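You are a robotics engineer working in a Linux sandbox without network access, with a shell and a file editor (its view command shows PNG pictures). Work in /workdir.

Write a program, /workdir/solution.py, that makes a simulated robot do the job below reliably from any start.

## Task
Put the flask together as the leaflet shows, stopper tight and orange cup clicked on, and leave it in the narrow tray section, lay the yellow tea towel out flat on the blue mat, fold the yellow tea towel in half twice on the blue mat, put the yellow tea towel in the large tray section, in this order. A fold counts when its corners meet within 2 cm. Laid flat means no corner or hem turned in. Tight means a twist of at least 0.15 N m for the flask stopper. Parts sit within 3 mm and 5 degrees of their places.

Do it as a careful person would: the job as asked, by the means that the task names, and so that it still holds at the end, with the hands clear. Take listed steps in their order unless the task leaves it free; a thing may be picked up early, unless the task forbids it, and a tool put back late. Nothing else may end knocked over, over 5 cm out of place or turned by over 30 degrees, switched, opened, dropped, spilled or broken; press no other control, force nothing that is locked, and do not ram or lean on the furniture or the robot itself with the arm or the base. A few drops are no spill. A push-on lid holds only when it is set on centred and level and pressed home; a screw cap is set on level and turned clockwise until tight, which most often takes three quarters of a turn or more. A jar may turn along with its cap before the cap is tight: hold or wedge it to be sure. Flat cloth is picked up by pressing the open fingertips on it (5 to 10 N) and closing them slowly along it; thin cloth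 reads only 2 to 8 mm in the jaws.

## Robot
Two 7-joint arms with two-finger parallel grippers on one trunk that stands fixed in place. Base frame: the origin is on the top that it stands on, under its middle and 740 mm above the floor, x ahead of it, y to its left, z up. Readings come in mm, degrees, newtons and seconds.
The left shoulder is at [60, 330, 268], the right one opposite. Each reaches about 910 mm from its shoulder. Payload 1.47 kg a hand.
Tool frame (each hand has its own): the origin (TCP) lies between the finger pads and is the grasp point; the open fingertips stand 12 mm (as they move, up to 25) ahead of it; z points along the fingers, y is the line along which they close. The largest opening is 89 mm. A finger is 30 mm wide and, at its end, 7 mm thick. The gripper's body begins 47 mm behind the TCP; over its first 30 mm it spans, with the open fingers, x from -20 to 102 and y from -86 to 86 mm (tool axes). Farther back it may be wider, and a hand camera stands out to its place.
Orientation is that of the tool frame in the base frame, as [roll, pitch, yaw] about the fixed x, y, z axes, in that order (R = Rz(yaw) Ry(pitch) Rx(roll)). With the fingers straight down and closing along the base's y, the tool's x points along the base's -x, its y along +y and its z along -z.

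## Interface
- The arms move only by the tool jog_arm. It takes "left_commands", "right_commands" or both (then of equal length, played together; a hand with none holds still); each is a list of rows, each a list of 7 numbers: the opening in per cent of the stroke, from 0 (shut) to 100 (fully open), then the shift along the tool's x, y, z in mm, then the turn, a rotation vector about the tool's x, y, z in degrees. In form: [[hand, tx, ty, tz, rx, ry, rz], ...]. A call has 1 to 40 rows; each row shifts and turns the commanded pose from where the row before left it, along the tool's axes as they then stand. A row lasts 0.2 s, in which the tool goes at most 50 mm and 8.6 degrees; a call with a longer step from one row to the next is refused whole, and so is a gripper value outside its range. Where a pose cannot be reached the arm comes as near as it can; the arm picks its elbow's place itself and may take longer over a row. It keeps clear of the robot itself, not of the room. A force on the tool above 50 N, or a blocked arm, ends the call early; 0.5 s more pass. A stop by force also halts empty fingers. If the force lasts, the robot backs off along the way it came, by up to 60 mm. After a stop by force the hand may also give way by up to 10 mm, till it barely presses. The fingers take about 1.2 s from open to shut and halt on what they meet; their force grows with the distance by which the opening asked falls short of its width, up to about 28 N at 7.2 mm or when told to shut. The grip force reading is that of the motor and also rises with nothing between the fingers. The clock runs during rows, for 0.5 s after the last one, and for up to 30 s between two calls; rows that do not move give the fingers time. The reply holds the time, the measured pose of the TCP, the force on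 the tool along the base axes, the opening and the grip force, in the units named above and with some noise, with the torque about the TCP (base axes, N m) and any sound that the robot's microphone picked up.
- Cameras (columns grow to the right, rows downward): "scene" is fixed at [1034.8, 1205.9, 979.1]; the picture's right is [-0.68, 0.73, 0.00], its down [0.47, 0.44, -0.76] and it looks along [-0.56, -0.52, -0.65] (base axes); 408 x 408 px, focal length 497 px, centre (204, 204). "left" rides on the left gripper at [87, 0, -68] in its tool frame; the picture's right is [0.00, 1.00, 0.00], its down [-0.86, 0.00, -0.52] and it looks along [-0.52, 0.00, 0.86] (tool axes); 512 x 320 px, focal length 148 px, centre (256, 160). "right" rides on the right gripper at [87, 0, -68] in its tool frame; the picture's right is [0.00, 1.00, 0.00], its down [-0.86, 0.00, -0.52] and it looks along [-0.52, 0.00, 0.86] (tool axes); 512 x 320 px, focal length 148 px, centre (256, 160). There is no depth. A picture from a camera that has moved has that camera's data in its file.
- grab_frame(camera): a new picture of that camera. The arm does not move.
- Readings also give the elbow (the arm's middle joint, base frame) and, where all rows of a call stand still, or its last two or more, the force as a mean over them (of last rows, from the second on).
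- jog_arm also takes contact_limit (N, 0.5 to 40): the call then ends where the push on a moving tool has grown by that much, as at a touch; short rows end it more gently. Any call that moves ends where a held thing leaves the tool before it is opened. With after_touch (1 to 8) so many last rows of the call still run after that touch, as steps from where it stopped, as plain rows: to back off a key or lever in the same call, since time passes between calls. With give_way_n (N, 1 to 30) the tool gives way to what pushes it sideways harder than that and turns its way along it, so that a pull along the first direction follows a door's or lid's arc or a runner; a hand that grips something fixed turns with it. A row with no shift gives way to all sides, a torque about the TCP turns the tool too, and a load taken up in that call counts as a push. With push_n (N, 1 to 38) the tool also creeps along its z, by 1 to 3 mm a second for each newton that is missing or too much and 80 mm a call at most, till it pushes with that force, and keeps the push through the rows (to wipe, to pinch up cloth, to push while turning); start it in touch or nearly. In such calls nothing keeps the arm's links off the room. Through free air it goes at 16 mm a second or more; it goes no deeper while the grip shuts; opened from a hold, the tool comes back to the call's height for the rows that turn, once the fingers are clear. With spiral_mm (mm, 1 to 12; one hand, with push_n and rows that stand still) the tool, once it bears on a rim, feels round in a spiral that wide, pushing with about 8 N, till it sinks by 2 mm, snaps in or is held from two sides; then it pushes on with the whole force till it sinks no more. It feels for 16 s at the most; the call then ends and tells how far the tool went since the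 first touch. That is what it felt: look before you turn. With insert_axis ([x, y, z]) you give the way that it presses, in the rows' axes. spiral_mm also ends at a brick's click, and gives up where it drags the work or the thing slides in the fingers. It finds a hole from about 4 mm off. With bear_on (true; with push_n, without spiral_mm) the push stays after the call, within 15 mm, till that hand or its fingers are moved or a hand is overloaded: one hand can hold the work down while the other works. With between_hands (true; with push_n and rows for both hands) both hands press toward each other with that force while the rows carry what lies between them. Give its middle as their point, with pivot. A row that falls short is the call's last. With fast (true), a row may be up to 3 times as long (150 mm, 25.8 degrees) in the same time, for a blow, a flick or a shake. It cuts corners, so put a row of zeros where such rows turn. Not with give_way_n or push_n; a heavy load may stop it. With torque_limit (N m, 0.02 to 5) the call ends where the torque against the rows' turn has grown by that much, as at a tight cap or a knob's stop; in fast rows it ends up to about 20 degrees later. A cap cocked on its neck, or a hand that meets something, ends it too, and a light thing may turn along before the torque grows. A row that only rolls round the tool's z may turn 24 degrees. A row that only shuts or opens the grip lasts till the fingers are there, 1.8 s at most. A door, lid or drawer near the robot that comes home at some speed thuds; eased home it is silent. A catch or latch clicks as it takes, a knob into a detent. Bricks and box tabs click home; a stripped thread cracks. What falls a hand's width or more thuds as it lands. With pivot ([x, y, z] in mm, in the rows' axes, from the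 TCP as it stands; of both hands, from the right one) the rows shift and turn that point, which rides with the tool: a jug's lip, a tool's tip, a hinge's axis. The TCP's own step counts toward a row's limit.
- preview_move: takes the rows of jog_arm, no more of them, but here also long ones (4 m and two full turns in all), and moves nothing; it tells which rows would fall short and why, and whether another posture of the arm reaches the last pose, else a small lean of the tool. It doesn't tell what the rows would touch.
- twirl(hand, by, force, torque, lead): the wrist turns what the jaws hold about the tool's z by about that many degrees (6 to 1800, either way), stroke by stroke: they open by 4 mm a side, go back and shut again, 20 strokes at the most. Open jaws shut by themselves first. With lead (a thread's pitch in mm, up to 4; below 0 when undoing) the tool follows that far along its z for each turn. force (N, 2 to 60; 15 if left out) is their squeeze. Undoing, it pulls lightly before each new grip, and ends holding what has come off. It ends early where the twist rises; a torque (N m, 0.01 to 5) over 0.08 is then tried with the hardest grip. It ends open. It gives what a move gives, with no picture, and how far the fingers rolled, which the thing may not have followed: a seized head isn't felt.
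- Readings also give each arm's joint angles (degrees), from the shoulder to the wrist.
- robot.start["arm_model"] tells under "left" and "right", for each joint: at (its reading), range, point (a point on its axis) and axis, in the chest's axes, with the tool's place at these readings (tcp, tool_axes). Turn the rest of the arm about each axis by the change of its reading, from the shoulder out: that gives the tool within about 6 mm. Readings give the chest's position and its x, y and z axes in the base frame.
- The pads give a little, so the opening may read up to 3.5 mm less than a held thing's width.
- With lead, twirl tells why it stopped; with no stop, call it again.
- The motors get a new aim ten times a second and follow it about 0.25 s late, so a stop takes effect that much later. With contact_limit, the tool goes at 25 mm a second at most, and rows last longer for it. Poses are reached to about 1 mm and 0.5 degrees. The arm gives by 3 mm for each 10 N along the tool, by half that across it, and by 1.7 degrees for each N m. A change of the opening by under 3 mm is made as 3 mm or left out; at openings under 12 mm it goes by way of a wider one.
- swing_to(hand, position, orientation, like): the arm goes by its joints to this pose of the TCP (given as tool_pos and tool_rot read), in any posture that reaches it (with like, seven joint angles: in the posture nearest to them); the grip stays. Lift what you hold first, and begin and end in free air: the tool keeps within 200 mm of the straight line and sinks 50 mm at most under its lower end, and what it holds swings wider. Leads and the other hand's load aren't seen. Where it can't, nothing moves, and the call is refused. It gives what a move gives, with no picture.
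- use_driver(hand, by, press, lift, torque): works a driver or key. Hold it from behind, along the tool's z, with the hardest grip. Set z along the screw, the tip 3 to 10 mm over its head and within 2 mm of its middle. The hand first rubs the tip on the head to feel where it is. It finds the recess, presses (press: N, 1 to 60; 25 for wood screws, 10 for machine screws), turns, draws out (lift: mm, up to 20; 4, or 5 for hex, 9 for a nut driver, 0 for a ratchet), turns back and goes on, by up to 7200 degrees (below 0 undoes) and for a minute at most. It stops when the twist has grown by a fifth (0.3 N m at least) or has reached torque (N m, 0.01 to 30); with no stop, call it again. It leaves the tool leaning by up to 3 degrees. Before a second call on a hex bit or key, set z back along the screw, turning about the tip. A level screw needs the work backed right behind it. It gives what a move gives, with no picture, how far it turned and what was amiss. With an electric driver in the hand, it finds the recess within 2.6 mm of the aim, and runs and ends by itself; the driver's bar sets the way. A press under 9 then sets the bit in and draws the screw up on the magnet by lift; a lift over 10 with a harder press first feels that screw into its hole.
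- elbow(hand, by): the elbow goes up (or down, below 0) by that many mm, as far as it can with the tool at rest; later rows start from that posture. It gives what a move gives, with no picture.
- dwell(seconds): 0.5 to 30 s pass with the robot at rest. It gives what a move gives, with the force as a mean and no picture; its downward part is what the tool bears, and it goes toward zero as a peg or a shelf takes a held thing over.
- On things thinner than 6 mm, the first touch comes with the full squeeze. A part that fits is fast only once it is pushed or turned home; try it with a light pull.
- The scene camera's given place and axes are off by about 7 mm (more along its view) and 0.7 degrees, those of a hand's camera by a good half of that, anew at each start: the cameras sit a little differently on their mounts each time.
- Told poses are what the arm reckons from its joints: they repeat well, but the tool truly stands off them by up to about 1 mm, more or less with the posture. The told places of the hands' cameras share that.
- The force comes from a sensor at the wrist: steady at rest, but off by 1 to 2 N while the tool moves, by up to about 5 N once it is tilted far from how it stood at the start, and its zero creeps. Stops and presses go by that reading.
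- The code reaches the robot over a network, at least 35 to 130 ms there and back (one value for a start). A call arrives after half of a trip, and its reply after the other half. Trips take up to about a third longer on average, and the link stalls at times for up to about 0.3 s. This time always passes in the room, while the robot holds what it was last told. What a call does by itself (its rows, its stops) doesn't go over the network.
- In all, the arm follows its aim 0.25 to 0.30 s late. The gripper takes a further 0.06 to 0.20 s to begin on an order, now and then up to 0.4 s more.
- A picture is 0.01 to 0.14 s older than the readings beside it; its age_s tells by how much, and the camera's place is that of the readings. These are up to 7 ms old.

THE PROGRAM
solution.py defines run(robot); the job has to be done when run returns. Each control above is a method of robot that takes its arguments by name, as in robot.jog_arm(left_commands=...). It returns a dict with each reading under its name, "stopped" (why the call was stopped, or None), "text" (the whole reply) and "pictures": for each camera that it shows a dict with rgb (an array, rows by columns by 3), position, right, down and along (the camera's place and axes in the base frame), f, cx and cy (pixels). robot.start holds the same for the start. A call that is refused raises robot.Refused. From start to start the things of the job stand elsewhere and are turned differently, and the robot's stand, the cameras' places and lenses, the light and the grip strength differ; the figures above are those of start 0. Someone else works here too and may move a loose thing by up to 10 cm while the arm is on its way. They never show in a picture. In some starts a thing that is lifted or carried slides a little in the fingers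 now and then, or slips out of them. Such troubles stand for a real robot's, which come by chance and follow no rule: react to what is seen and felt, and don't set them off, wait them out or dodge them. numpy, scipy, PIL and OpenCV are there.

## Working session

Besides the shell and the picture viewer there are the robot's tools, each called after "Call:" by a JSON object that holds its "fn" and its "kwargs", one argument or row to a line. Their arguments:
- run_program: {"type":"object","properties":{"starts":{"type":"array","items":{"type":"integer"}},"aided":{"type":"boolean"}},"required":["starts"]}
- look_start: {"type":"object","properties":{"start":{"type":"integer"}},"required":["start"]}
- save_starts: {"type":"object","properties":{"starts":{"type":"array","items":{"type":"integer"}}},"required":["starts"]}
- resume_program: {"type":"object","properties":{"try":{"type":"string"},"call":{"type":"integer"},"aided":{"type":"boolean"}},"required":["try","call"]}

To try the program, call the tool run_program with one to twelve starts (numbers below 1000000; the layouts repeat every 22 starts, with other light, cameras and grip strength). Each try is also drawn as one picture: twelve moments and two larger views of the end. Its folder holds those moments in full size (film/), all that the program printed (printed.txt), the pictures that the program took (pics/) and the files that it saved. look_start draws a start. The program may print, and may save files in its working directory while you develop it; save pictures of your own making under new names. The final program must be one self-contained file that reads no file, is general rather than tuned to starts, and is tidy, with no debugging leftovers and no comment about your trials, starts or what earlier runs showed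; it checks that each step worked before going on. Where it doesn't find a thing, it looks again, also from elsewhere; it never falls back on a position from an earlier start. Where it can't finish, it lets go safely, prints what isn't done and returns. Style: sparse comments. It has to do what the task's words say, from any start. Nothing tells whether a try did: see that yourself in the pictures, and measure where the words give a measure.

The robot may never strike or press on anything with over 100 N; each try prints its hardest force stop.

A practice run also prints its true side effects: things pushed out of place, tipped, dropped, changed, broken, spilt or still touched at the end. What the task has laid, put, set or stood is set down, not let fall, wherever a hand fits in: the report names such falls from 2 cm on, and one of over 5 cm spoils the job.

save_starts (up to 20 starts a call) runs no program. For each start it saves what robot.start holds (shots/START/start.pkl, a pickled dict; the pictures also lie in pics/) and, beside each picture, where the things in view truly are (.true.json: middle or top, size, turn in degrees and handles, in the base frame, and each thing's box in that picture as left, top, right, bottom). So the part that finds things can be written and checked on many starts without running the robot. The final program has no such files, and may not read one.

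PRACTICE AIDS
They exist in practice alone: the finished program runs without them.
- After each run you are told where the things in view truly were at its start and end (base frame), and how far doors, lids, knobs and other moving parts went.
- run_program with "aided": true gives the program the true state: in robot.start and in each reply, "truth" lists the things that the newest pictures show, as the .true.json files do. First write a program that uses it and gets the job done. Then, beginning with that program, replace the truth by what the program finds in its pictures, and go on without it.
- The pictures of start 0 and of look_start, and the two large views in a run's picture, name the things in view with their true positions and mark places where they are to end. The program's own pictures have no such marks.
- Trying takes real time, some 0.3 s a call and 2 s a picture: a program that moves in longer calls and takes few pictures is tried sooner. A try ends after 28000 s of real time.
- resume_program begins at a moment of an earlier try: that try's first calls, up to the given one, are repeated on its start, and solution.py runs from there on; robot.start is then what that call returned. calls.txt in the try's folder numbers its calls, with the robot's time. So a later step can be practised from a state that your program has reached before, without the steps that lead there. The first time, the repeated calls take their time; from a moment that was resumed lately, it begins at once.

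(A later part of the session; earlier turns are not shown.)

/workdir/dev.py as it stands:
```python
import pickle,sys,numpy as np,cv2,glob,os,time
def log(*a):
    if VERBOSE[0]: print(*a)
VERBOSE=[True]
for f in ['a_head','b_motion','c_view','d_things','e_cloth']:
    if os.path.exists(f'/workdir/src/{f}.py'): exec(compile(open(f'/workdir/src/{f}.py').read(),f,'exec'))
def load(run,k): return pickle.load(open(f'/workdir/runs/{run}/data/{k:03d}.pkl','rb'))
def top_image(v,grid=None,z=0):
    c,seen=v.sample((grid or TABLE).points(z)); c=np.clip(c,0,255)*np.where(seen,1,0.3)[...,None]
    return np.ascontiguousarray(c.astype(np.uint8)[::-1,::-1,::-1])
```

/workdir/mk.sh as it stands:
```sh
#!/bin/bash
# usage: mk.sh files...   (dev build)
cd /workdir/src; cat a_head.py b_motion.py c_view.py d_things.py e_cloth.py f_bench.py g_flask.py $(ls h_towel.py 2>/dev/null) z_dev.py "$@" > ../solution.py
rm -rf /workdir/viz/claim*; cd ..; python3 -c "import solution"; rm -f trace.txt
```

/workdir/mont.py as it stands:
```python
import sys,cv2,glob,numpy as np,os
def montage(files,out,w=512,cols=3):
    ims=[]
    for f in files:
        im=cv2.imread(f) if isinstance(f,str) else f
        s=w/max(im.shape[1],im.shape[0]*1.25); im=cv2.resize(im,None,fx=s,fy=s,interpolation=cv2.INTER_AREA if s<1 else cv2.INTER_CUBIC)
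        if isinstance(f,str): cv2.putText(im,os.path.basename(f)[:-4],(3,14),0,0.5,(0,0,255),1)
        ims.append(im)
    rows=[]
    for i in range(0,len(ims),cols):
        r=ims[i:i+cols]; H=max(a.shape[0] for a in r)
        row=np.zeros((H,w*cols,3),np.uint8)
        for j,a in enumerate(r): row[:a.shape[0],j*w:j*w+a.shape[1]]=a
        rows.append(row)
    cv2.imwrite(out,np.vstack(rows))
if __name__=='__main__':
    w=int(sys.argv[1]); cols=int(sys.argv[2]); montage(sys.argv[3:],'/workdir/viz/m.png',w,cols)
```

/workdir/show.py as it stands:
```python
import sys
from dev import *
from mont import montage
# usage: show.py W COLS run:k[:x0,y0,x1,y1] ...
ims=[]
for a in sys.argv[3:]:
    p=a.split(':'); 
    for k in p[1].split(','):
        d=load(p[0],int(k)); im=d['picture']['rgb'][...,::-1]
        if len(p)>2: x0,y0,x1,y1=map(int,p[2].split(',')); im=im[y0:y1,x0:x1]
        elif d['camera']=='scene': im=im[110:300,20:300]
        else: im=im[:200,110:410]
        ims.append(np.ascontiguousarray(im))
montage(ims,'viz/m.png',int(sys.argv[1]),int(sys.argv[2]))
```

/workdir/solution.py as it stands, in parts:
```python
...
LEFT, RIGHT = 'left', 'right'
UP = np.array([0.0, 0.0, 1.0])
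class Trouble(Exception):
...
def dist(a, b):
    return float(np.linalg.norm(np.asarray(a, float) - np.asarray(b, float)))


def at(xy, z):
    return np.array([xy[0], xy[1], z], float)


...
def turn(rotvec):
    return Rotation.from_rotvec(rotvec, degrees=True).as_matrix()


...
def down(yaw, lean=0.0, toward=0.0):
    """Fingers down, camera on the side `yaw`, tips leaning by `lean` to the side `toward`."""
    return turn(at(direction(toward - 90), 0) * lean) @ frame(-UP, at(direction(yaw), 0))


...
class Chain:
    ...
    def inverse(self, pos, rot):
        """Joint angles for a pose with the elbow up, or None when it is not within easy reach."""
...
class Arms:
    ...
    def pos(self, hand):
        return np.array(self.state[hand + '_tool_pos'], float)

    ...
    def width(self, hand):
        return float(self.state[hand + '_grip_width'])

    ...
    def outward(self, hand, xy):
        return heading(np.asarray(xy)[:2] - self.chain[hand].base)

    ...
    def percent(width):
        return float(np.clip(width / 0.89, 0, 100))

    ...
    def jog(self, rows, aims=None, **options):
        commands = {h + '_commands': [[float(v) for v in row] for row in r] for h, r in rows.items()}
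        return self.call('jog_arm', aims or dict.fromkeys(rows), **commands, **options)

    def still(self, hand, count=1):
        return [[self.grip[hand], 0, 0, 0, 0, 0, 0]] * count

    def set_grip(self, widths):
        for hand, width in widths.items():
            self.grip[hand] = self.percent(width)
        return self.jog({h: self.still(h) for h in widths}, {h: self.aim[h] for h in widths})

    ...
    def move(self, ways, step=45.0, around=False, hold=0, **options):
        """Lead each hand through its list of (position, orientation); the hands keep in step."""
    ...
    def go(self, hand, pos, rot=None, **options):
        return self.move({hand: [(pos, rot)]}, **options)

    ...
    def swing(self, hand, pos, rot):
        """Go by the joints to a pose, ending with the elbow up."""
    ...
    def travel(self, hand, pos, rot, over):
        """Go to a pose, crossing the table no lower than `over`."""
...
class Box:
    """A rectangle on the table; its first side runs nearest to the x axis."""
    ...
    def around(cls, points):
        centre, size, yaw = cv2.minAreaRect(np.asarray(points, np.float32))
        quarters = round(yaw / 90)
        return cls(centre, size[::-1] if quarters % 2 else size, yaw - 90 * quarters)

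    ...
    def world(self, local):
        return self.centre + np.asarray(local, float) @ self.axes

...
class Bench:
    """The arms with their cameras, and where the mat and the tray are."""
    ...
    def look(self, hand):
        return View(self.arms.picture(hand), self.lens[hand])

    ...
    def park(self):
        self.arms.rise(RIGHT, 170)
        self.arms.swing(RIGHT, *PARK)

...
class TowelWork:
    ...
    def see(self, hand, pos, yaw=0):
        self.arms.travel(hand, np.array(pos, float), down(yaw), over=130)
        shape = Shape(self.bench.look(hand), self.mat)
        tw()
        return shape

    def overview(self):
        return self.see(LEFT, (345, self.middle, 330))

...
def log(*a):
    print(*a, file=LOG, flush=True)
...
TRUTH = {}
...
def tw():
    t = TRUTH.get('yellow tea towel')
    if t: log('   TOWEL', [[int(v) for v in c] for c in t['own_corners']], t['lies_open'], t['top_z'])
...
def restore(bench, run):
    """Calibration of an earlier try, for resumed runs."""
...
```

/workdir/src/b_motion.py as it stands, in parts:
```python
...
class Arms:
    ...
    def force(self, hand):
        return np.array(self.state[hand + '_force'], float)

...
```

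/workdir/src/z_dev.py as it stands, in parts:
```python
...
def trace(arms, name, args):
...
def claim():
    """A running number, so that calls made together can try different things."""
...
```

View /workdir/start0/pics/000_scene.png

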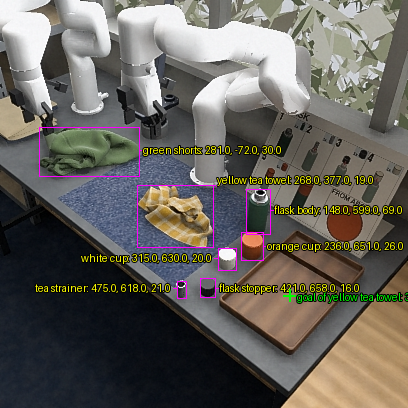

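```bash
cd /workdir && sed -n '/^def run/,$p' src/x12.py && for r in 016 017 018 019; do echo == $r; grep -E '^(pinch|length|span|flaps|box|VARIANT)|TOWEL' runs/${r}_start2/trace.txt | cut -c1-200 | tail -24; done; python3 - <<'E'
from dev import *
d=load('020_start2',1)
print(d['truth']['yellow tea towel'])
E
```

```text
def run(robot):
    bench = Bench(robot); arms = bench.arms
    restore(bench, '011_start2')
    for y, opening, force, rows in ((290, 85, 9, 6), (160, 60, 20, 4), (410, 60, 4, 4), (290, 60, 10, 12)):
        p, r = at((420 if y == 290 else 416, y), 8 + fingers(opening)), down(0)
        arms.grip[LEFT] = arms.percent(opening)
        arms.travel(LEFT, p + UP * 60, r, over=110)
        pinch_all(arms, {LEFT: (p, r)}, opening, force, rows)
        arms.go(LEFT, p + UP * 25, step=10, hold=3)
        w = arms.width(LEFT)
        arms.go(LEFT, p + UP * 55, step=10, hold=3)
        log('pinch lifted', y, opening, force, w, arms.width(LEFT), arms.state['left_grasp_force'])
        bench.look('scene'); tw()
        arms.go(LEFT, at(p, 34), step=15)
        arms.push(LEFT, 5)
        arms.jog({LEFT: [[arms.percent(opening) * g, 0, 0, 0, 0, 0, 0] for g in (0.3, 0.6, 1)]}, push_n=5)
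        arms.grip[LEFT] = arms.percent(opening)
        arms.go(LEFT, at(p, 120))
== 016
   TOWEL [[450, 124, 4], [158, 134, 2], [180, 541, 2], [446, 560, 6]] 0.97 19.0
box [303. 344.] [303. 442.] 0 0.964
pinch [(2.7, array([304.4, 543.9,  27.1])), (2.7, array([301.5, 147.3,  27.2]))]
   TOWEL [[428, 70, 22], [420, 77, 18], [407, 495, 18], [427, 498, 30]] 0.5 30.0
box [358. 283.] [162. 456.] -1 [361.99722296 282.79820272] 152.67362174536868
pinch [(6.5, array([302.7, 283.5,  27.5])), (4.8, array([424.8, 284. ,  28.3]))]
   TOWEL [[427, 124, 14], [414, 111, 16], [407, 456, 13], [422, 443, 7]] 0.39 116.0
   TOWEL [[431, 117, 2], [418, 111, 2], [406, 179, 2], [429, 194, 2]] 0.25 42.0
box [351. 223.] [170. 226.] 0 0.913
pinch [(7.7, array([352.7, 222.1,  31.1]))]
   TOWEL [[428, 176, 55], [421, 155, 62], [382, 158, 25], [428, 195, 2]] 0.16 141.0
   TOWEL [[252, 739, 114], [230, 745, 122], [232, 807, 83], [296, 718, 7]] 0.15 207.0
   TOWEL [[215, 717, 9], [217, 734, 7], [225, 802, 20], [295, 717, 7]] 0.19 58.0
== 017
   TOWEL [[428, 70, 22], [420, 77, 18], [407, 495, 18], [427, 498, 30]] 0.5 30.0
box [358. 284.] [162. 458.] -1 [362.01098184 283.79800863] 152.67362174536868
pinch [(2.4, array([301.3, 284.7,  27.1])), (5.3, array([424.8, 285.2,  28.6]))]
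   TOWEL [[419, 57, 23], [338, 74, 2], [371, 101, 7], [417, 78, 25]] 0.08 243.0
   TOWEL [[434, 116, 5], [342, 97, 2], [368, 137, 4], [424, 125, 2]] 0.28 34.0
box [343. 210.] [186. 256.] -1 0.842
pinch [(8.0, array([346.9, 325.4,  27.7]))]
   TOWEL [[366, 310, 40], [341, 302, 2], [335, 356, 2], [386, 322, 19]] 0.11 245.0
   TOWEL [[165, 784, 46], [194, 815, 11], [261, 786, 17], [190, 799, 13]] 0.13 253.0
   TOWEL [[210, 794, 7], [195, 820, 7], [274, 783, 11], [249, 787, 7]] 0.19 72.0
== 018
pinch [(4.1, array([423.1, 290.1,  27.9]))]
pinch lifted 290 85 9 4.1 4.1 28.1
   TOWEL [[476, 126, 7], [449, 107, 12], [435, 473, 17], [474, 434, 4]] 0.44 85.0
pinch [(4.1, array([421.7, 156.6,  27.7]))]
pinch lifted 160 60 20 2.7 2.7 6.6
   TOWEL [[471, 137, 70], [451, 108, 8], [434, 473, 17], [474, 434, 3]] 0.42 85.0
pinch [(2.4, array([417.3, 410.9,  28.4]))]
pinch lifted 410 60 4 2.4 2.4 28.0
   TOWEL [[481, 149, 2], [451, 108, 9], [433, 465, 20], [459, 438, 57]] 0.43 84.0
pinch [(6.8, array([423.4, 290.1,  27.8]))]
pinch lifted 290 60 10 6.5 6.5 6.1
   TOWEL [[484, 163, 7], [456, 125, 9], [440, 454, 18], [477, 427, 2]] 0.41 87.0
== 019
pinch 3.6 [401.9 459.1  27. ]
pinch lifted (400, 498) 3.6 27.5
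   TOWEL [[430, 71, 20], [422, 79, 17], [427, 459, 56], [429, 464, 62]] 0.46 76.0
   TOWEL [[444, 82, 11], [426, 72, 13], [428, 497, 12], [434, 492, 17]] 0.49 31.0
pinch 32.0 [400.3  82.5  26.1]
pinch lifted (400, 70) 20.7 2.0
   TOWEL [[444, 72, 11], [427, 74, 2], [431, 493, 13], [439, 493, 18]] 0.49 25.0
   TOWEL [[441, 55, 12], [426, 58, 1], [436, 485, 13], [443, 484, 19]] 0.51 23.0
pinch 10.9 [400.2 284.8  27.3]
pinch lifted (437, 285) 10.9 24.1
   TOWEL [[453, 82, 11], [439, 79, 2], [443, 475, 9], [452, 470, 13]] 0.44 67.0
   TOWEL [[454, 81, 10], [439, 79, 2], [443, 476, 9], [452, 472, 13]] 0.47 31.0
{'name': 'yellow tea towel', 'centre': [388.0, 529.0, 232.0], 'corners': [[452.0, 513.0, 29.0], [431.0, 603.0, 23.0], [313.0, 558.0, 405.0], [329.0, 495.0, 267.0]], 'top_z': 439.0, 'own_corners': [[426.0, 592.0, 41.0], [431.0, 603.0, 23.0], [378.0, 553.0, 422.0], [380.0, 556.0, 436.0]], 'lies_open': 0.1}
```

```bash
cd /workdir
cat > src/y_lib.py <<'E'

def reach(arms, hand, pos, yaw=90):
    """Fingers down, leaning about the closing axis if need be."""
    for lean in (0, 8, -8, 16, -16, 24, -24, 32, -32, 40, -40):
        rot = down(yaw, lean, yaw)
        tcp = np.asarray(pos, float) - rot[:, 2] * 25
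        if arms.chain[hand].inverse(tcp, rot) is not None:
            return tcp, rot
    raise Trouble(f'the {hand} hand does not reach {np.round(pos)}')

def lead(arms, marks, span, mid, step=35, **options):
    ways = {h: [reach(arms, h, (x, mid + s * span / 2, z)) for x, z in marks] for h, s in ((LEFT, 1), (RIGHT, -1))}
    arms.move(ways, step, **options)

def outline(work, pos=None):
    shape = work.overview() if pos is None else work.see(LEFT, pos)
    box = Box.around(shape.outline)
    log('box', box.centre.round(), box.size.round(), round(box.yaw), round(len(shape.cells) * 4 / box.size.prod(), 3))
    box.shape = shape
    return box

def tip(pos, rot):
    return np.asarray(pos, float) - rot[:, 2] * 25, rot

def pinch_all(arms, poses, force=8, sweeps={}, rows=4):
    arms.move({h: [(p + UP * 20, r)] for h, (p, r) in poses.items()}, hold=1)
    arms.move({h: [(p, r)] for h, (p, r) in poses.items()}, step=5, contact_limit=4)
    arms.jog({h: arms.still(h, 5) for h in poses}, push_n=force)
    cmds = {}
    for h, (p, r) in poses.items():
        g = arms.grip[h]
        step = r.T @ at(sweeps.get(h, (0, 0)), 0) / rows
        cmds[h] = [[g - (g - 7) * (i + 1) / rows, step[0], step[1], 0, 0, 0, 0] for i in range(rows)] + [[0] * 7]
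        arms.grip[h] = 0.0
    arms.jog(cmds, push_n=force)
    log('pinch', [(arms.width(h), arms.pos(h)) for h in poses], arms.state['stopped'])

def corners():
    return np.array(TRUTH['yellow tea towel']['own_corners'])

def spread():
    c = corners()[:, :2]
    log('box spread', [round(dist(c[i], c[j])) for i in range(4) for j in range(i)])

def fold1(bench, work, edge=445, mid=None):
    arms = bench.arms
    box = outline(work)
    poses = {}
    for hand, side in ((LEFT, 1), (RIGHT, -1)):
        poses[hand] = reach(arms, hand, at(box.world((0, side * (box.size[1] / 2 - 22))), 6), 90 + box.yaw)
        arms.grip[hand] = arms.percent(44)
        arms.travel(hand, poses[hand][0] + UP * 80, poses[hand][1], over=110)
    pinch_all(arms, poses, 7, rows=3)
    span = dist(arms.pos(LEFT)[:2], arms.pos(RIGHT)[:2])
    lead(arms, [(box.centre[0], 145)], span, box.centre[1], step=25)
    lead(arms, [(x + edge - 432, z) for x, z in [(470, 145), (455, 115), (400, 60), (340, 20), (297, 8)]], span + 4, mid, step=20)
    arms.set_grip({LEFT: 30, RIGHT: 30})
    arms.move({h: [(arms.pos(h) + (-15, 0, 8), None), (arms.pos(h) + (-25, 0, 90), None)] for h in (LEFT, RIGHT)}, 25)
    bench.park()

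def across(box, at_y=0):
    local = box.local(box.shape.cells)
    band = local[np.abs(local[:, 1] - at_y) < 20, 0]
    return band.min(), band.max()

def fold2(bench, work, lean=20, depth=44, opening=56, shift=0, marks=None):
    arms = bench.arms
    box = outline(work)
    low, high = across(box)
    near = box.world((low + 16, 0))
    edge = box.world((high - 3, shift))
    n = box.axes[0]
    def rots(xy, lean_l=0, lean_r=lean):
        yaw = max(box.yaw + 180, arms.outward(LEFT, xy) + 193)
        return down(yaw, lean_l, 90), turn(at(box.axes[1], 0) * 3) @ down(box.yaw + 90, lean_r, box.yaw + 90)
    rl, rr = rots(near)
    poses = {LEFT: tip(at(near, 8), rl), RIGHT: tip(at(edge + n * (opening / 2 - depth), 10), rr)}
    arms.grip.update({LEFT: arms.percent(46), RIGHT: arms.percent(opening)})
    arms.travel(LEFT, poses[LEFT][0] + UP * 50, rl, over=110)
    arms.swing(RIGHT, poses[RIGHT][0] + (20, -130, 60), rr)
    arms.go(RIGHT, poses[RIGHT][0] + UP * 50)
    pinch_all(arms, poses, 8, {RIGHT: -n * (opening - 6) / 2}, rows=6)
    start = {h: arms.pos(h) + 25 * arms.rot(h)[:, 2] for h in poses}
    def along(marks, step=20, **options):
        ways = {LEFT: [], RIGHT: []}
        for dx, dy, z, lean_l, lean_r in marks:
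            a, b = (at(start[h][:2] + (dx, dy), z) for h in (LEFT, RIGHT))
            rl, rr = rots(a, lean_l, lean_r)
            ways[LEFT].append(tip(a, rl)); ways[RIGHT].append(tip(b + UP * 10, rr))
        for h in ways:
            for p, r in ways[h]:
                if arms.chain[h].inverse(p, r) is None: log('reach', h, p.round())
        arms.move(ways, step, **options)
    along([(0, 0, 30, 0, lean), (15, 0, 120, 0, lean), (30, 0, 215, 0, 25), (30, 30, 215, 0, 30)], hold=2)
    bench.look('scene'); tw(); spread()
    along(marks or [(25, 15, 185, 0, 28), (10, -45, 125, 0, 25), (0, -120, 55, 5, 25), (0, -175, 14, 10, 25)])
    bench.look('scene'); tw(); spread()
    arms.set_grip({LEFT: 36, RIGHT: 40})
    arms.move({h: [(arms.pos(h) + (0, -12, 10), None), (arms.pos(h) + (0, -20, 90), None)] for h in (LEFT, RIGHT)}, 25)
    arms.go(RIGHT, arms.pos(RIGHT) + (20, -120, 50))
    bench.park()
    box = outline(work, (360, 220, 220)); spread()
    return box
E
cat > src/x15.py <<'E'

def run(robot):
    bench = Bench(robot); arms = bench.arms
    restore(bench, '011_start2')
    work = TowelWork(bench)
    fold1(bench, work, mid=bench.mat.centre[1] - bench.mat.size[1] / 2 + 224)
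    fold2(bench, work)
E
./mk.sh y_lib.py x15.py; python3 - <<'E'
import sys; sys.path.insert(0,'/workdir')
from solution import *
print(down(90,20,90)[:,2], (turn(np.array([0,1,0])*3)@down(90))[:,2], down(0,-3,0)[:,2])
E
rm -f trace.txt
```

```text
[ 0.          0.34202014 -0.93969262] [-0.05233596  0.         -0.99862953] [-5.23359562e-02 -3.20465306e-18 -9.98629535e-01]
```

Call:
{"fn": "resume_program", "kwargs": {
  "try": "012_start2",
  "call": 87,
  "aided": true
}}

```text
start 2: the program ran to its end; ended at 232 s after 35 calls; force stops 0; side effects: none; picture: runs/021_start2/film.png
truly, at the start (base frame, mm): narrow tray section top [130.0, 823.0, 6.0], turned 86.0 degrees; flask body middle [106.0, 649.0, 68.0], turned -89.0 degrees; tea strainer middle [500.0, 694.0, 21.0], turned 52.0 degrees; white cup middle [308.0, 642.0, 20.0], turned 81.0 degrees; flask stopper middle [429.0, 644.0, 16.0], turned 40.0 degrees; orange cup middle [199.0, 641.0, 26.0], turned -113.0 degrees; yellow tea towel middle [230.0, 400.0, 20.0], its own corners [[256.0, 375.0, 2.0], [186.0, 320.0, 2.0], [237.0, 408.0, 27.0], [278.0, 554.0, 2.0]], 26% lying open; blue mat top [267.0, 327.0, 1.0], turned 90.0 degrees; large tray section top [299.0, 812.0, 6.0], turned 86.0 degrees; flask leaflet middle [-73.0, 646.0, 133.0], turned 91.0 degrees; picnic tray middle [257.0, 815.0, 14.0], turned 86.0 degrees; green shorts middle [281.0, -72.0, 30.0], its own corners (two of the hem, then the upper outer ends) [[232.0, -30.0, 1.0], [252.0, -138.0, 1.0], [270.0, -158.0, 35.0], [178.0, -68.0, 2.0]], the middle of its top edge [308.0, -154.0, 49.0], 23% lying open
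truly, at the end (base frame, mm): narrow tray section top [130.0, 823.0, 6.0], turned 86.0 degrees; flask body middle [106.0, 649.0, 68.0], turned -89.0 degrees; tea strainer middle [500.0, 694.0, 21.0], turned 52.0 degrees; white cup middle [308.0, 642.0, 20.0], turned 81.0 degrees; flask stopper middle [429.0, 644.0, 16.0], turned 40.0 degrees; orange cup middle [199.0, 641.0, 26.0], turned -113.0 degrees; yellow tea towel middle [392.0, 184.0, 11.0], its own corners [[494.0, 229.0, 1.0], [485.0, 238.0, 6.0], [482.0, 246.0, 15.0], [473.0, 271.0, 2.0]], 27% lying open; blue mat top [267.0, 327.0, 1.0], turned 90.0 degrees; large tray section top [299.0, 812.0, 6.0], turned 86.0 degrees; green shorts middle [281.0, -72.0, 30.0], its own corners (two of the hem, then the upper outer ends) [[232.0, -30.0, 1.0], [252.0, -138.0, 1.0], [270.0, -158.0, 35.0], [178.0, -68.0, 2.0]], the middle of its top edge [308.0, -154.0, 49.0], 23% lying open; folded beige shorts middle [286.0, -433.0, 24.0], turned 91.0 degrees; folded blue shorts middle [294.0, -430.0, 8.0], turned 89.0 degrees
```

```bash
cd /workdir && grep -E '^(pinch|length|span|flaps|box|reach)|TOWEL|stopped' runs/021_start2/trace.txt | cut -c1-200; tail -22 runs/021_start2/trace.txt | cut -c1-330 | grep -v TOWEL | head -14;  python3 show.py 560 2 021_start2:2,3,4,5; tail -25 runs/021_start2/calls.txt | cut -c1-60
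```

```text
   TOWEL [[450, 124, 4], [158, 134, 2], [180, 541, 2], [446, 560, 6]] 0.97 19.0
box [303. 344.] [303. 442.] 0 0.964
pinch [(7.1, array([304.9, 544.6,  27.2])), (2.4, array([303. , 147. ,  27.4]))] None
   TOWEL [[441, 74, 22], [434, 81, 17], [436, 509, 10], [444, 507, 9]] 0.5 22.0
box [371. 287.] [159. 453.] 0 0.946
pinch [(6.5, array([314.2, 286.8,  27.6])), (7.1, array([413.3, 281.7,  31.2]))] None
   TOWEL [[488, 280, 43], [483, 280, 39], [483, 348, 47], [487, 347, 47]] 0.12 230.0
box spread [5, 68, 68, 67, 67, 4]
   TOWEL [[494, 228, 1], [485, 238, 6], [482, 245, 15], [473, 271, 2]] 0.26 48.0
box spread [13, 21, 8, 48, 35, 28]
   TOWEL [[494, 229, 1], [485, 238, 6], [482, 246, 15], [473, 271, 2]] 0.27 44.0
box [392. 190.] [174. 228.] -18 0.916
box spread [13, 21, 9, 47, 35, 27]
  [206.8|82] jog_arm  L p[313.5,287.2,52.8] r[180,0,-176] F[0.3,0.3,-0.1] M-0.01 w46.4 g0 q[10,-20,-1,171,-1,30,-166] R p[432.6,277.8,53.3] r[-177,-20,89] F[0.2,0.8,0.2] M0.01 w55.3 g0 q[55,50,1,77,20,40,-48] 
  [208.2|86] jog_arm {'contact_limit': 4} L p[314.1,287.3,33.2] r[180,0,-176] F[0.1,0.2,0.2] M0.0 w46.4 g0 q[10,-14,-1,171,-1,23,-166] R p[432.3,278.3,33.4] r[-177,-20,89] F[0.1,0.7,0.3] M0.01 w55.6 g0 q[54,52,2,77,20,38,-48] 
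  [210.4|94] jog_arm {'push_n': 8} L p[314.8,286.5,26.0] r[180,0,-176] F[-2.6,-0.1,8.4] M-0.03 w46.4 g2 q[10,-12,-1,172,-1,21,-166] R p[435.4,281.9,27.0] r[-177,-20,89] F[0.5,-3.3,7.3] M-0.11 w56.4 g2 q[55,54,2,76,20,37,-48] 
  [212.6|105] jog_arm {'push_n': 8} L p[314.2,286.8,27.6] r[180,2,-177] F[-4.9,0.8,8.5] M-0.14 w6.5 g21 q[10,-14,-1,173,-2,19,-166] R p[413.3,281.7,31.2] r[-176,-20,88] F[5.7,0.4,8.4] M0.03 w7.1 g23 q[55,51,3,80,20,35,-47] 
pinch [(6.5, array([314.2, 286.8,  27.6])), (7.1, array([413.3, 281.7,  31.2]))] None
  [216.4|121] jog_arm  L p[350.7,317.3,236.6] r[180,-2,-170] F[0.3,0.3,-0.3] M-0.01 w2.4 g9 q[7,-35,-4,146,-2,70,-165] R p[435.4,309.4,237.7] r[-177,-30,88] F[0.0,0.5,-0.1] M-0.01 w4.8 g18 q[52,39,5,69,20,50,-44] 
  PIC 3 scene
box spread [5, 68, 68, 67, 67, 4]
  [220.4|141] jog_arm  L p[314.5,119.0,45.4] r[171,1,179] F[1.1,-0.1,-1.6] M-0.08 w2.4 g9 q[19,-1,24,152,-12,35,-128] R p[413.4,105.3,47.4] r[-176,-25,88] F[0.3,1.6,2.0] M0.12 w5.3 g17 q[36,26,13,120,39,23,-78] ['left hand out of reach, approached as far as the arm can: row 17 (row 17: the arm would meet the other arm; short by 
  PIC 4 scene
box spread [13, 21, 8, 48, 35, 28]
  [221.9|147] jog_arm  L p[314.3,119.4,46.2] r[171,1,180] F[-2.4,0.0,0.3] M-0.08 w36.4 g0 q[19,-1,24,152,-12,35,-128] R p[413.9,105.1,46.3] r[-176,-25,88] F[2.5,1.0,-0.2] M0.03 w40.0 g0 q[36,26,13,120,39,22,-78] 
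  [223.5|151] jog_arm  L p[315.4,100.5,137.8] r[171,1,180] F[-2.6,0.4,0.2] M-0.08 w36.4 g0 q[22,-14,24,145,-2,53,-135] R p[414.8,84.5,136.1] r[-176,-25,88] F[2.8,0.7,-0.5] M0.05 w40.0 g0 q[35,13,10,122,33,33,-71] 
  [225.5|153] jog_arm  R p[435.4,-34.5,185.2] r[-177,-25,89] F[-0.4,0.9,0.0] M-0.02 w40.0 g0 q[26,-2,5,130,33,46,-82] 
98 189.3 s jog_arm
99 190.9 s jog_arm
100 191.9 s jog_arm
101 194.1 s swing_to
102 194.8 s jog_arm
103 196.7 s swing_to
104 196.7 s grab_frame
105 200.8 s swing_to
106 201.8 s jog_arm
107 204.5 s swing_to
108 205.8 s jog_arm
109 206.8 s jog_arm
110 208.2 s jog_arm
111 210.4 s jog_arm
112 212.6 s jog_arm
113 216.4 s jog_arm
114 216.4 s grab_frame
115 220.4 s jog_arm
116 220.5 s grab_frame
117 221.9 s jog_arm
118 223.5 s jog_arm
119 225.5 s jog_arm
120 227.7 s swing_to
121 231.5 s swing_to
122 231.5 s grab_frame
```

View /workdir/viz/m.png

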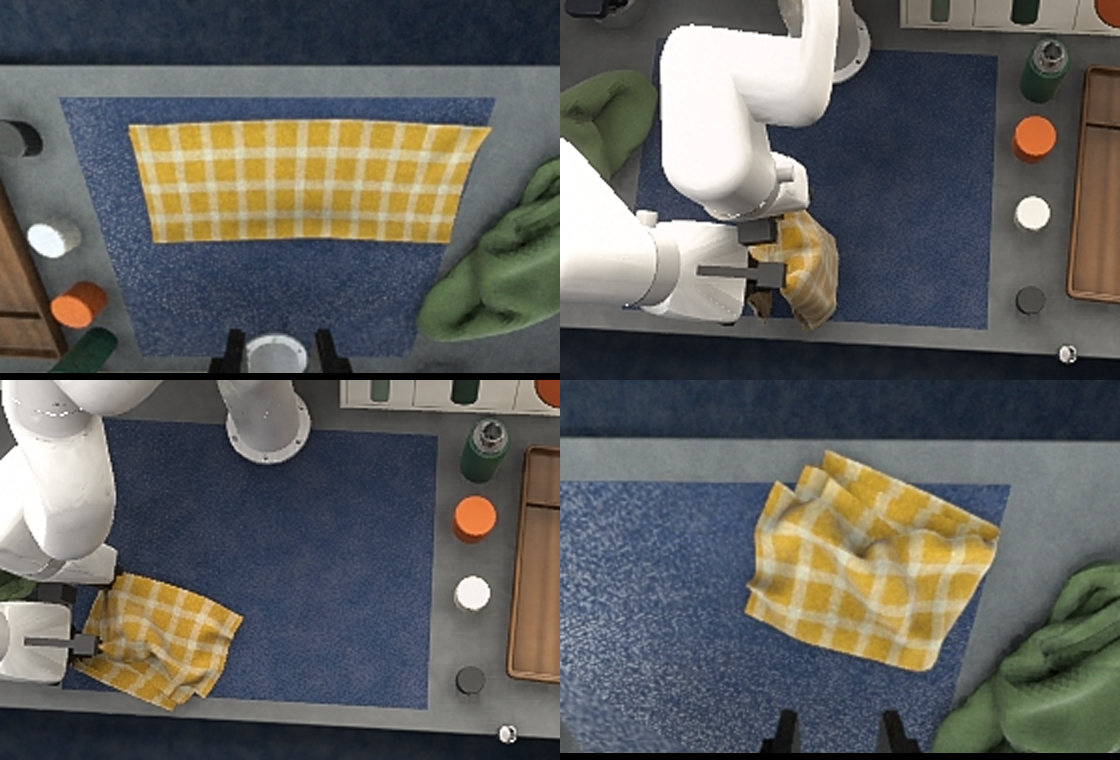

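```bash
cd /workdir && cat > src/x16.py <<'E'

def fold2(bench, work, lean=20, depth=44, opening=56, shift=0, extra=3, up=4, marks=None):
    arms = bench.arms
    box = outline(work)
    low, high = across(box)
    near = box.world((low + 16, 0))
    edge = box.world((high - 3, shift))
    n = box.axes[0]
    def rots(xy, lean_l=0, lean_r=lean):
        yaw = max(box.yaw + 180, arms.outward(LEFT, xy) + 193)
        return down(yaw, lean_l, 90), turn(at(box.axes[1], 0) * 3) @ down(box.yaw + 90, lean_r, box.yaw + 90)
    rl, rr = rots(near)
    poses = {LEFT: tip(at(near, 8), rl), RIGHT: tip(at(edge + n * (opening / 2 - depth), 10), rr)}
    arms.grip.update({LEFT: arms.percent(46), RIGHT: arms.percent(opening)})
    arms.travel(LEFT, poses[LEFT][0] + UP * 50, rl, over=110)
    arms.swing(RIGHT, poses[RIGHT][0] + (20, -130, 60), rr)
    arms.go(RIGHT, poses[RIGHT][0] + UP * 50)
    pinch_all(arms, poses, 8, {RIGHT: -n * (opening - 6) / 2}, rows=6)
    start = {h: arms.pos(h) + 25 * arms.rot(h)[:, 2] for h in poses}
    start[RIGHT][0] += extra
    arms.move({h: [(arms.pos(h) + UP * 25, None)] for h in poses}, 15, hold=2)
    arms.aim = {h: (arms.pos(h), arms.rot(h)) for h in poses}
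    def along(marks, step=20, **options):
        ways = {LEFT: [], RIGHT: []}
        for dx, y, z, lean_l, lean_r in marks:
            a, b = (at(start[h][:2] + (dx, y - start[LEFT][1]), z) for h in (LEFT, RIGHT))
            rl, rr = rots(a, lean_l, lean_r)
            ways[LEFT].append(tip(a, rl)); ways[RIGHT].append(tip(b + UP * up, rr))
        for h in ways:
            for p, r in ways[h]:
                if arms.chain[h].inverse(p, r) is None: log('reach', h, p.round())
        arms.move(ways, step, **options)
        log('box at', [(arms.pos(h) + 25 * arms.rot(h)[:, 2]).round() for h in poses], [arms.force(h) for h in poses], [arms.width(h) for h in poses])
    y = start[LEFT][1]
    along([(0, y, 40, 0, lean), (15, y, 120, 0, lean), (25, y, 225, 0, 25), (0, 70, 225, 0, 20)], hold=4)
    bench.look('scene'); tw(); spread()
    along(marks or [(0, 90, 190, 0, 20), (0, 160, 115, 0, 20), (0, 250, 50, 0, 25), (0, 320, 14, 0, 28)])
    bench.look('scene'); tw(); spread()
    arms.set_grip({LEFT: 36, RIGHT: 40})
    arms.move({h: [(arms.pos(h) + (0, 12, 10), None), (arms.pos(h) + (0, 12, 70), None)] for h in (LEFT, RIGHT)}, 25)
    arms.go(RIGHT, arms.pos(RIGHT) + (20, -150, 50))
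    bench.park()
    box = outline(work, (360, 220, 220)); spread()
    return box

def run(robot):
    bench = Bench(robot); arms = bench.arms
    restore(bench, '011_start2')
    work = TowelWork(bench)
    fold2(bench, work, **[dict(), dict(depth=30, opening=42)][claim()])
E
./mk.sh y_lib.py x16.py
```

```text
(no output)
```

Call:
{"fn": "resume_program", "kwargs": {
  "try": "021_start2",
  "call": 103,
  "aided": true
}}

```text
start 2: the program ran to its end; ended at 243 s after 23 calls; force stops 0; side effects: none; picture: runs/022_start2/film.png
truly, at the start (base frame, mm): narrow tray section top [130.0, 823.0, 6.0], turned 86.0 degrees; flask body middle [106.0, 649.0, 68.0], turned -89.0 degrees; tea strainer middle [500.0, 694.0, 21.0], turned 52.0 degrees; white cup middle [308.0, 642.0, 20.0], turned 81.0 degrees; flask stopper middle [429.0, 644.0, 16.0], turned 40.0 degrees; orange cup middle [199.0, 641.0, 26.0], turned -113.0 degrees; yellow tea towel middle [230.0, 400.0, 20.0], its own corners [[256.0, 375.0, 2.0], [186.0, 320.0, 2.0], [237.0, 408.0, 27.0], [278.0, 554.0, 2.0]], 26% lying open; blue mat top [267.0, 327.0, 1.0], turned 90.0 degrees; large tray section top [299.0, 812.0, 6.0], turned 86.0 degrees; flask leaflet middle [-73.0, 646.0, 133.0], turned 91.0 degrees; picnic tray middle [257.0, 815.0, 14.0], turned 86.0 degrees; green shorts middle [281.0, -72.0, 30.0], its own corners (two of the hem, then the upper outer ends) [[232.0, -30.0, 1.0], [252.0, -138.0, 1.0], [270.0, -158.0, 35.0], [178.0, -68.0, 2.0]], the middle of its top edge [308.0, -154.0, 49.0], 23% lying open
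truly, at the end (base frame, mm): narrow tray section top [130.0, 823.0, 6.0], turned 86.0 degrees; flask body middle [106.0, 649.0, 68.0], turned -89.0 degrees; tea strainer middle [500.0, 694.0, 21.0], turned 52.0 degrees; white cup middle [308.0, 642.0, 20.0], turned 81.0 degrees; flask stopper middle [429.0, 644.0, 16.0], turned 40.0 degrees; orange cup middle [199.0, 641.0, 26.0], turned -113.0 degrees; yellow tea towel middle [370.0, 240.0, 8.0], its own corners [[430.0, 112.0, 10.0], [424.0, 113.0, 3.0], [444.0, 159.0, 2.0], [451.0, 183.0, 2.0]], 26% lying open; blue mat top [267.0, 327.0, 1.0], turned 90.0 degrees; large tray section top [299.0, 812.0, 6.0], turned 86.0 degrees; green shorts middle [281.0, -72.0, 30.0], its own corners (two of the hem, then the upper outer ends) [[232.0, -30.0, 1.0], [252.0, -138.0, 1.0], [270.0, -158.0, 35.0], [178.0, -68.0, 2.0]], the middle of its top edge [308.0, -154.0, 49.0], 23% lying open; folded beige shorts middle [286.0, -433.0, 24.0], turned 91.0 degrees; folded blue shorts middle [294.0, -430.0, 8.0], turned 89.0 degrees
```

Call:
{"fn": "resume_program", "kwargs": {
  "try": "021_start2",
  "call": 103,
  "aided": true
}}

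```text
start 2: the program ran to its end; ended at 244 s after 23 calls; force stops 0; side effects: none; picture: runs/023_start2/film.png
truly, at the start (base frame, mm): narrow tray section top [130.0, 823.0, 6.0], turned 86.0 degrees; flask body middle [106.0, 649.0, 68.0], turned -89.0 degrees; tea strainer middle [500.0, 694.0, 21.0], turned 52.0 degrees; white cup middle [308.0, 642.0, 20.0], turned 81.0 degrees; flask stopper middle [429.0, 644.0, 16.0], turned 40.0 degrees; orange cup middle [199.0, 641.0, 26.0], turned -113.0 degrees; yellow tea towel middle [230.0, 400.0, 20.0], its own corners [[256.0, 375.0, 2.0], [186.0, 320.0, 2.0], [237.0, 408.0, 27.0], [278.0, 554.0, 2.0]], 26% lying open; blue mat top [267.0, 327.0, 1.0], turned 90.0 degrees; large tray section top [299.0, 812.0, 6.0], turned 86.0 degrees; flask leaflet middle [-73.0, 646.0, 133.0], turned 91.0 degrees; picnic tray middle [257.0, 815.0, 14.0], turned 86.0 degrees; green shorts middle [281.0, -72.0, 30.0], its own corners (two of the hem, then the upper outer ends) [[232.0, -30.0, 1.0], [252.0, -138.0, 1.0], [270.0, -158.0, 35.0], [178.0, -68.0, 2.0]], the middle of its top edge [308.0, -154.0, 49.0], 23% lying open
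truly, at the end (base frame, mm): narrow tray section top [130.0, 823.0, 6.0], turned 86.0 degrees; flask body middle [106.0, 649.0, 68.0], turned -89.0 degrees; tea strainer middle [500.0, 694.0, 21.0], turned 52.0 degrees; white cup middle [308.0, 642.0, 20.0], turned 81.0 degrees; flask stopper middle [429.0, 644.0, 16.0], turned 40.0 degrees; orange cup middle [199.0, 641.0, 26.0], turned -113.0 degrees; yellow tea towel middle [354.0, 221.0, 13.0], its own corners [[462.0, 125.0, 6.0], [326.0, 92.0, 2.0], [339.0, 149.0, 8.0], [450.0, 173.0, 2.0]], 30% lying open; blue mat top [267.0, 327.0, 1.0], turned 90.0 degrees; large tray section top [299.0, 812.0, 6.0], turned 86.0 degrees; green shorts middle [281.0, -72.0, 30.0], its own corners (two of the hem, then the upper outer ends) [[232.0, -30.0, 1.0], [252.0, -138.0, 1.0], [270.0, -158.0, 35.0], [178.0, -68.0, 2.0]], the middle of its top edge [308.0, -154.0, 49.0], 23% lying open; folded beige shorts middle [286.0, -433.0, 24.0], turned 91.0 degrees; folded blue shorts middle [294.0, -430.0, 8.0], turned 89.0 degrees
```

```bash
cd /workdir && cat > g.sh <<'E'
#!/bin/bash
for r in "$@"; do for d in runs/${r}*; do echo "== $d"; grep -E '^(pinch|length|span|flaps|box|reach|VARIANT)|TOWEL' $d/trace.txt | cut -c1-220 | sed 's/array//g; s/  */ /g'; grep -oE "\['[^]]*(reach|stopped|force)[^]]*" $d/trace.txt | cut -c1-200; done; done
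E
chmod +x g.sh; ./g.sh 022 023; python3 show.py 420 3 022_start2:2,3,4 023_start2:2,3,4
```

```text
== runs/022_start2
VARIANT 0 02:25:27
 TOWEL [[441, 74, 22], [434, 81, 17], [436, 509, 10], [444, 507, 9]] 0.5 22.0
box [371. 287.] [159. 454.] 0 0.946
pinch [(2.4, ([314.4, 287.3, 27.5])), (6.5, ([413.3, 282.1, 31.1]))] None
box at [([324., 73., 226.]), ([408., 69., 226.])] [([ 1.5, 9.1, -0.8]), ([-1.5, -8. , 0.5])] [2.4, 4.4]
 TOWEL [[465, 33, 61], [459, 34, 57], [446, 99, 44], [455, 91, 54]] 0.1 238.0
box spread [6, 69, 66, 59, 57, 12]
box at [([321., 322., 20.]), ([414., 324., 15.])] [([ 1.8, 0.2, -0.3]), ([-1.8, 0.4, 0.9])] [2.4, 4.4]
 TOWEL [[430, 113, 10], [424, 113, 4], [444, 159, 2], [451, 183, 2]] 0.25 31.0
box spread [6, 48, 50, 73, 75, 25]
 TOWEL [[430, 112, 10], [424, 113, 3], [444, 159, 2], [451, 183, 2]] 0.26 31.0
box [369. 240.] [171. 251.] -5 0.843
box spread [6, 49, 50, 74, 75, 25]
== runs/023_start2
VARIANT 1 02:27:46
 TOWEL [[441, 74, 22], [434, 81, 17], [436, 509, 10], [444, 507, 9]] 0.5 22.0
box [371. 287.] [159. 454.] 0 0.946
pinch [(2.0, ([314.6, 287.3, 27.4])), (2.4, ([423.7, 284. , 30.8]))] None
box at [([314., 70., 225.]), ([424., 75., 229.])] [([ 3.6, 0.4, -0.5]), ([-3.4, 1. , 0.2])] [2.0, 2.4]
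 TOWEL [[490, 50, 66], [333, 88, 2], [352, 140, 6], [436, 85, 41]] 0.12 240.0
box spread [162, 165, 55, 64, 103, 100]
box at [([316., 320., 15.]), ([425., 325., 18.])] [([ 3.2, -0.1, 0. ]), ([-2.9, 0.5, 0. ])] [2.0, 2.4]
 TOWEL [[462, 126, 5], [326, 92, 2], [339, 149, 8], [450, 173, 2]] 0.29 47.0
box spread [140, 125, 58, 49, 148, 114]
 TOWEL [[462, 125, 6], [326, 92, 2], [339, 149, 8], [450, 173, 2]] 0.3 48.0
box [355. 223.] [207. 255.] 5 0.767
box spread [140, 125, 58, 49, 148, 114]
```

View /workdir/viz/m.png

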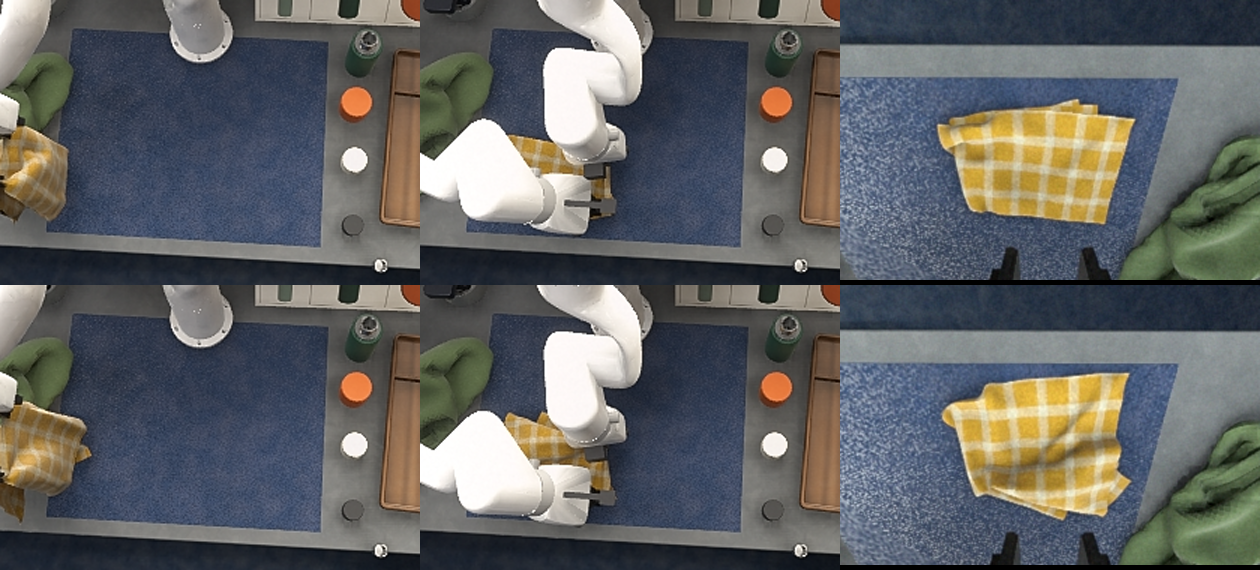

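```bash
cd /workdir && cat > src/x17.py <<'E'

def fold2(bench, work, depth=44, opening=56, back=41, marks=None):
    arms = bench.arms
    box = outline(work)
    low, high = across(box, -box.size[1] / 2 + 30)
    local = box.local(box.shape.cells)
    def end_at(x):
        return local[np.abs(local[:, 0] - x) < 10, 1].min() + 3
    xs = {LEFT: low + 15, RIGHT: high - 15}
    mid = (xs[LEFT] + xs[RIGHT]) / 2
    half = max(61, (xs[RIGHT] - xs[LEFT]) / 2)
    xs = {LEFT: mid - half, RIGHT: mid + half}
    n = -box.axes[1]
    def rot(h, xy, lean):
        yaw = max(180, arms.outward(LEFT, xy) + 193) if h == LEFT else 0
        return down(yaw, lean, 90)
    poses = {}
    for h in xs:
        xy = box.world((xs[h], end_at(xs[h]))) + n * (opening / 2 - depth)
        poses[h] = tip(at(xy, 8), rot(h, xy, 3))
    log('box spots', poses[LEFT][0], poses[RIGHT][0])
    arms.grip.update(dict.fromkeys(poses, arms.percent(opening)))
    arms.travel(LEFT, poses[LEFT][0] + UP * 50, poses[LEFT][1], over=110)
    arms.swing(RIGHT, poses[RIGHT][0] + (30, -130, 60), poses[RIGHT][1])
    arms.move({RIGHT: [(poses[RIGHT][0] + (8, -60, 50), None), (poses[RIGHT][0] + UP * 50, None)]})
    pinch_all(arms, poses, 8, dict.fromkeys(poses, -n * (opening - 6) / 2), rows=6)
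    start = {h: arms.pos(h) + 25 * arms.rot(h)[:, 2] for h in poses}
    arms.move({h: [(arms.pos(h) + UP * 25, None)] for h in poses}, 15, hold=2)
    arms.aim = {h: (arms.pos(h), arms.rot(h)) for h in poses}
    x0 = (start[LEFT][0] + start[RIGHT][0]) / 2
    def along(marks, step=25, **options):
        ways = {h: [] for h in poses}
        for y, z, lean in marks:
            for h, s in ((LEFT, -1), (RIGHT, 1)):
                p = np.array([x0 + s * half, y, z])
                ways[h].append(tip(p, rot(h, p - (0, 4 * lean, 0), lean)))
                if arms.chain[h].inverse(*ways[h][-1]) is None: log('reach', h, p.round())
        arms.move(ways, step, **options)
        log('box at', [(arms.pos(h) + 25 * arms.rot(h)[:, 2]).round() for h in poses], [arms.force(h) for h in poses], [arms.width(h) for h in poses])
    along([(170, 100, 0), (130, 300, 0), (110, 405, 0)], hold=5)
    bench.look('scene'); tw()
    along([(125, 375, 4), (185, 315, 14), (330, 170, 30)])
    bench.look(LEFT); bench.look(RIGHT); bench.look('scene'); tw()
    c = corners()
    end = np.sort(c[:, 1])[:2].mean()
    along([(end + 190, 150, 22), (end + 130, 110, 12), (end + 70, 55, 4), (end + back, 14, 0)])
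    bench.look('scene'); tw(); spread()
    arms.set_grip({LEFT: 60, RIGHT: 60})
    arms.move({h: [(arms.pos(h) + (0, -25, 10), None), (arms.pos(h) + (0, -30, 70), None)] for h in (LEFT, RIGHT)}, 25)
    arms.go(RIGHT, arms.pos(RIGHT) + (20, -150, 50))
    bench.park()
    box = outline(work, (360, 220, 220)); spread()
    return box

def run(robot):
    bench = Bench(robot); arms = bench.arms
    restore(bench, '011_start2')
    work = TowelWork(bench)
    fold1(bench, work, edge=440, mid=bench.mat.centre[1] - bench.mat.size[1] / 2 + 265)
    fold2(bench, work)
E
./mk.sh y_lib.py x17.py
```

```text
(no output)
```

Call:
{"fn": "resume_program", "kwargs": {
  "try": "012_start2",
  "call": 87,
  "aided": true
}}

```text
start 2: the program ran to its end; ended at 242 s after 42 calls; force stops 0; side effects: none; picture: runs/024_start2/film.png
truly, at the start (base frame, mm): narrow tray section top [130.0, 823.0, 6.0], turned 86.0 degrees; flask body middle [106.0, 649.0, 68.0], turned -89.0 degrees; tea strainer middle [500.0, 694.0, 21.0], turned 52.0 degrees; white cup middle [308.0, 642.0, 20.0], turned 81.0 degrees; flask stopper middle [429.0, 644.0, 16.0], turned 40.0 degrees; orange cup middle [199.0, 641.0, 26.0], turned -113.0 degrees; yellow tea towel middle [230.0, 400.0, 20.0], its own corners [[256.0, 375.0, 2.0], [186.0, 320.0, 2.0], [237.0, 408.0, 27.0], [278.0, 554.0, 2.0]], 26% lying open; blue mat top [267.0, 327.0, 1.0], turned 90.0 degrees; large tray section top [299.0, 812.0, 6.0], turned 86.0 degrees; flask leaflet middle [-73.0, 646.0, 133.0], turned 91.0 degrees; picnic tray middle [257.0, 815.0, 14.0], turned 86.0 degrees; green shorts middle [281.0, -72.0, 30.0], its own corners (two of the hem, then the upper outer ends)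 [[232.0, -30.0, 1.0], [252.0, -138.0, 1.0], [270.0, -158.0, 35.0], [178.0, -68.0, 2.0]], the middle of its top edge [308.0, -154.0, 49.0], 23% lying open
truly, at the end (base frame, mm): narrow tray section top [130.0, 823.0, 6.0], turned 86.0 degrees; flask body middle [106.0, 649.0, 68.0], turned -89.0 degrees; tea strainer middle [500.0, 694.0, 21.0], turned 52.0 degrees; white cup middle [308.0, 642.0, 20.0], turned 81.0 degrees; flask stopper middle [429.0, 644.0, 16.0], turned 40.0 degrees; orange cup middle [199.0, 641.0, 26.0], turned -113.0 degrees; yellow tea towel middle [373.0, 204.0, 8.0], its own corners [[439.0, 147.0, 21.0], [426.0, 157.0, 6.0], [424.0, 119.0, 13.0], [443.0, 143.0, 5.0]], 25% lying open; blue mat top [267.0, 327.0, 1.0], turned 90.0 degrees; large tray section top [299.0, 812.0, 6.0], turned 86.0 degrees; green shorts middle [281.0, -72.0, 30.0], its own corners (two of the hem, then the upper outer ends) [[232.0, -30.0, 1.0], [252.0, -138.0, 1.0], [270.0, -158.0, 35.0], [178.0, -68.0, 2.0]], the middle of its top edge [308.0, -154.0, 49.0], 23% lying open; folded beige shorts middle [286.0, -433.0, 24.0], turned 91.0 degrees; folded blue shorts middle [294.0, -430.0, 8.0], turned 89.0 degrees
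```

```bash
cd /workdir && ./g.sh 024; python3 show.py 420 3 024_start2:3,6,7,8 024_start2:4,5:0,0,512,320
```

```text
== runs/024_start2
 TOWEL [[450, 124, 4], [158, 134, 2], [180, 541, 2], [446, 560, 6]] 0.97 19.0
box [303. 344.] [303. 442.] 0 0.964
pinch [(4.4, ([304.2, 543.8, 27.2])), (2.4, ([301.9, 146.8, 27.4]))] None
 TOWEL [[438, 112, 12], [436, 114, 2], [411, 537, 16], [436, 544, 26]] 0.5 26.0
box [368. 332.] [161. 452.] 0 0.936
box spots [300.98561301 125.64882537 32.96573837] [424.93765293 123.69690156 32.96573837]
pinch [(4.1, ([302.9, 148.7, 26.9])), (7.1, ([426.3, 149.9, 27.9]))] None
box at [([302., 111., 405.]), ([426., 110., 405.])] [([ 0.5, 0.4, -0.5]), ([-0.1, 0.9, -0.3])] [3.2, 5.6]
 TOWEL [[439, 108, 418], [424, 109, 406], [423, 131, 14], [442, 129, 5]] 0.06 423.0
box at [([302., 273., 227.]), ([426., 283., 220.])] [([ 0.6, -0.1, -0.7]), ([-0.3, 0.9, 0.6])] [3.2, 5.3]
 TOWEL [[438, 275, 228], [424, 281, 217], [424, 119, 13], [442, 143, 6]] 0.23 242.0
box at [([304., 172., 14.]), ([426., 170., 13.])] [([0.2, 0.6, 0.2]), ([-0.2, 1.1, 0.5])] [3.2, 5.6]
 TOWEL [[439, 169, 26], [424, 169, 13], [424, 119, 13], [443, 143, 6]] 0.25 32.0
box spread [15, 52, 50, 26, 32, 31]
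 TOWEL [[439, 147, 21], [426, 157, 6], [424, 119, 13], [443, 143, 5]] 0.25 27.0
box [367. 196.] [168. 234.] -4 0.886
box spread [16, 32, 38, 6, 22, 31]
['left hand out of reach, approached as far as the arm can: row 12 (row 12: the arm would meet the other arm; short by 13.0 mm and 1.0 degrees)'
```

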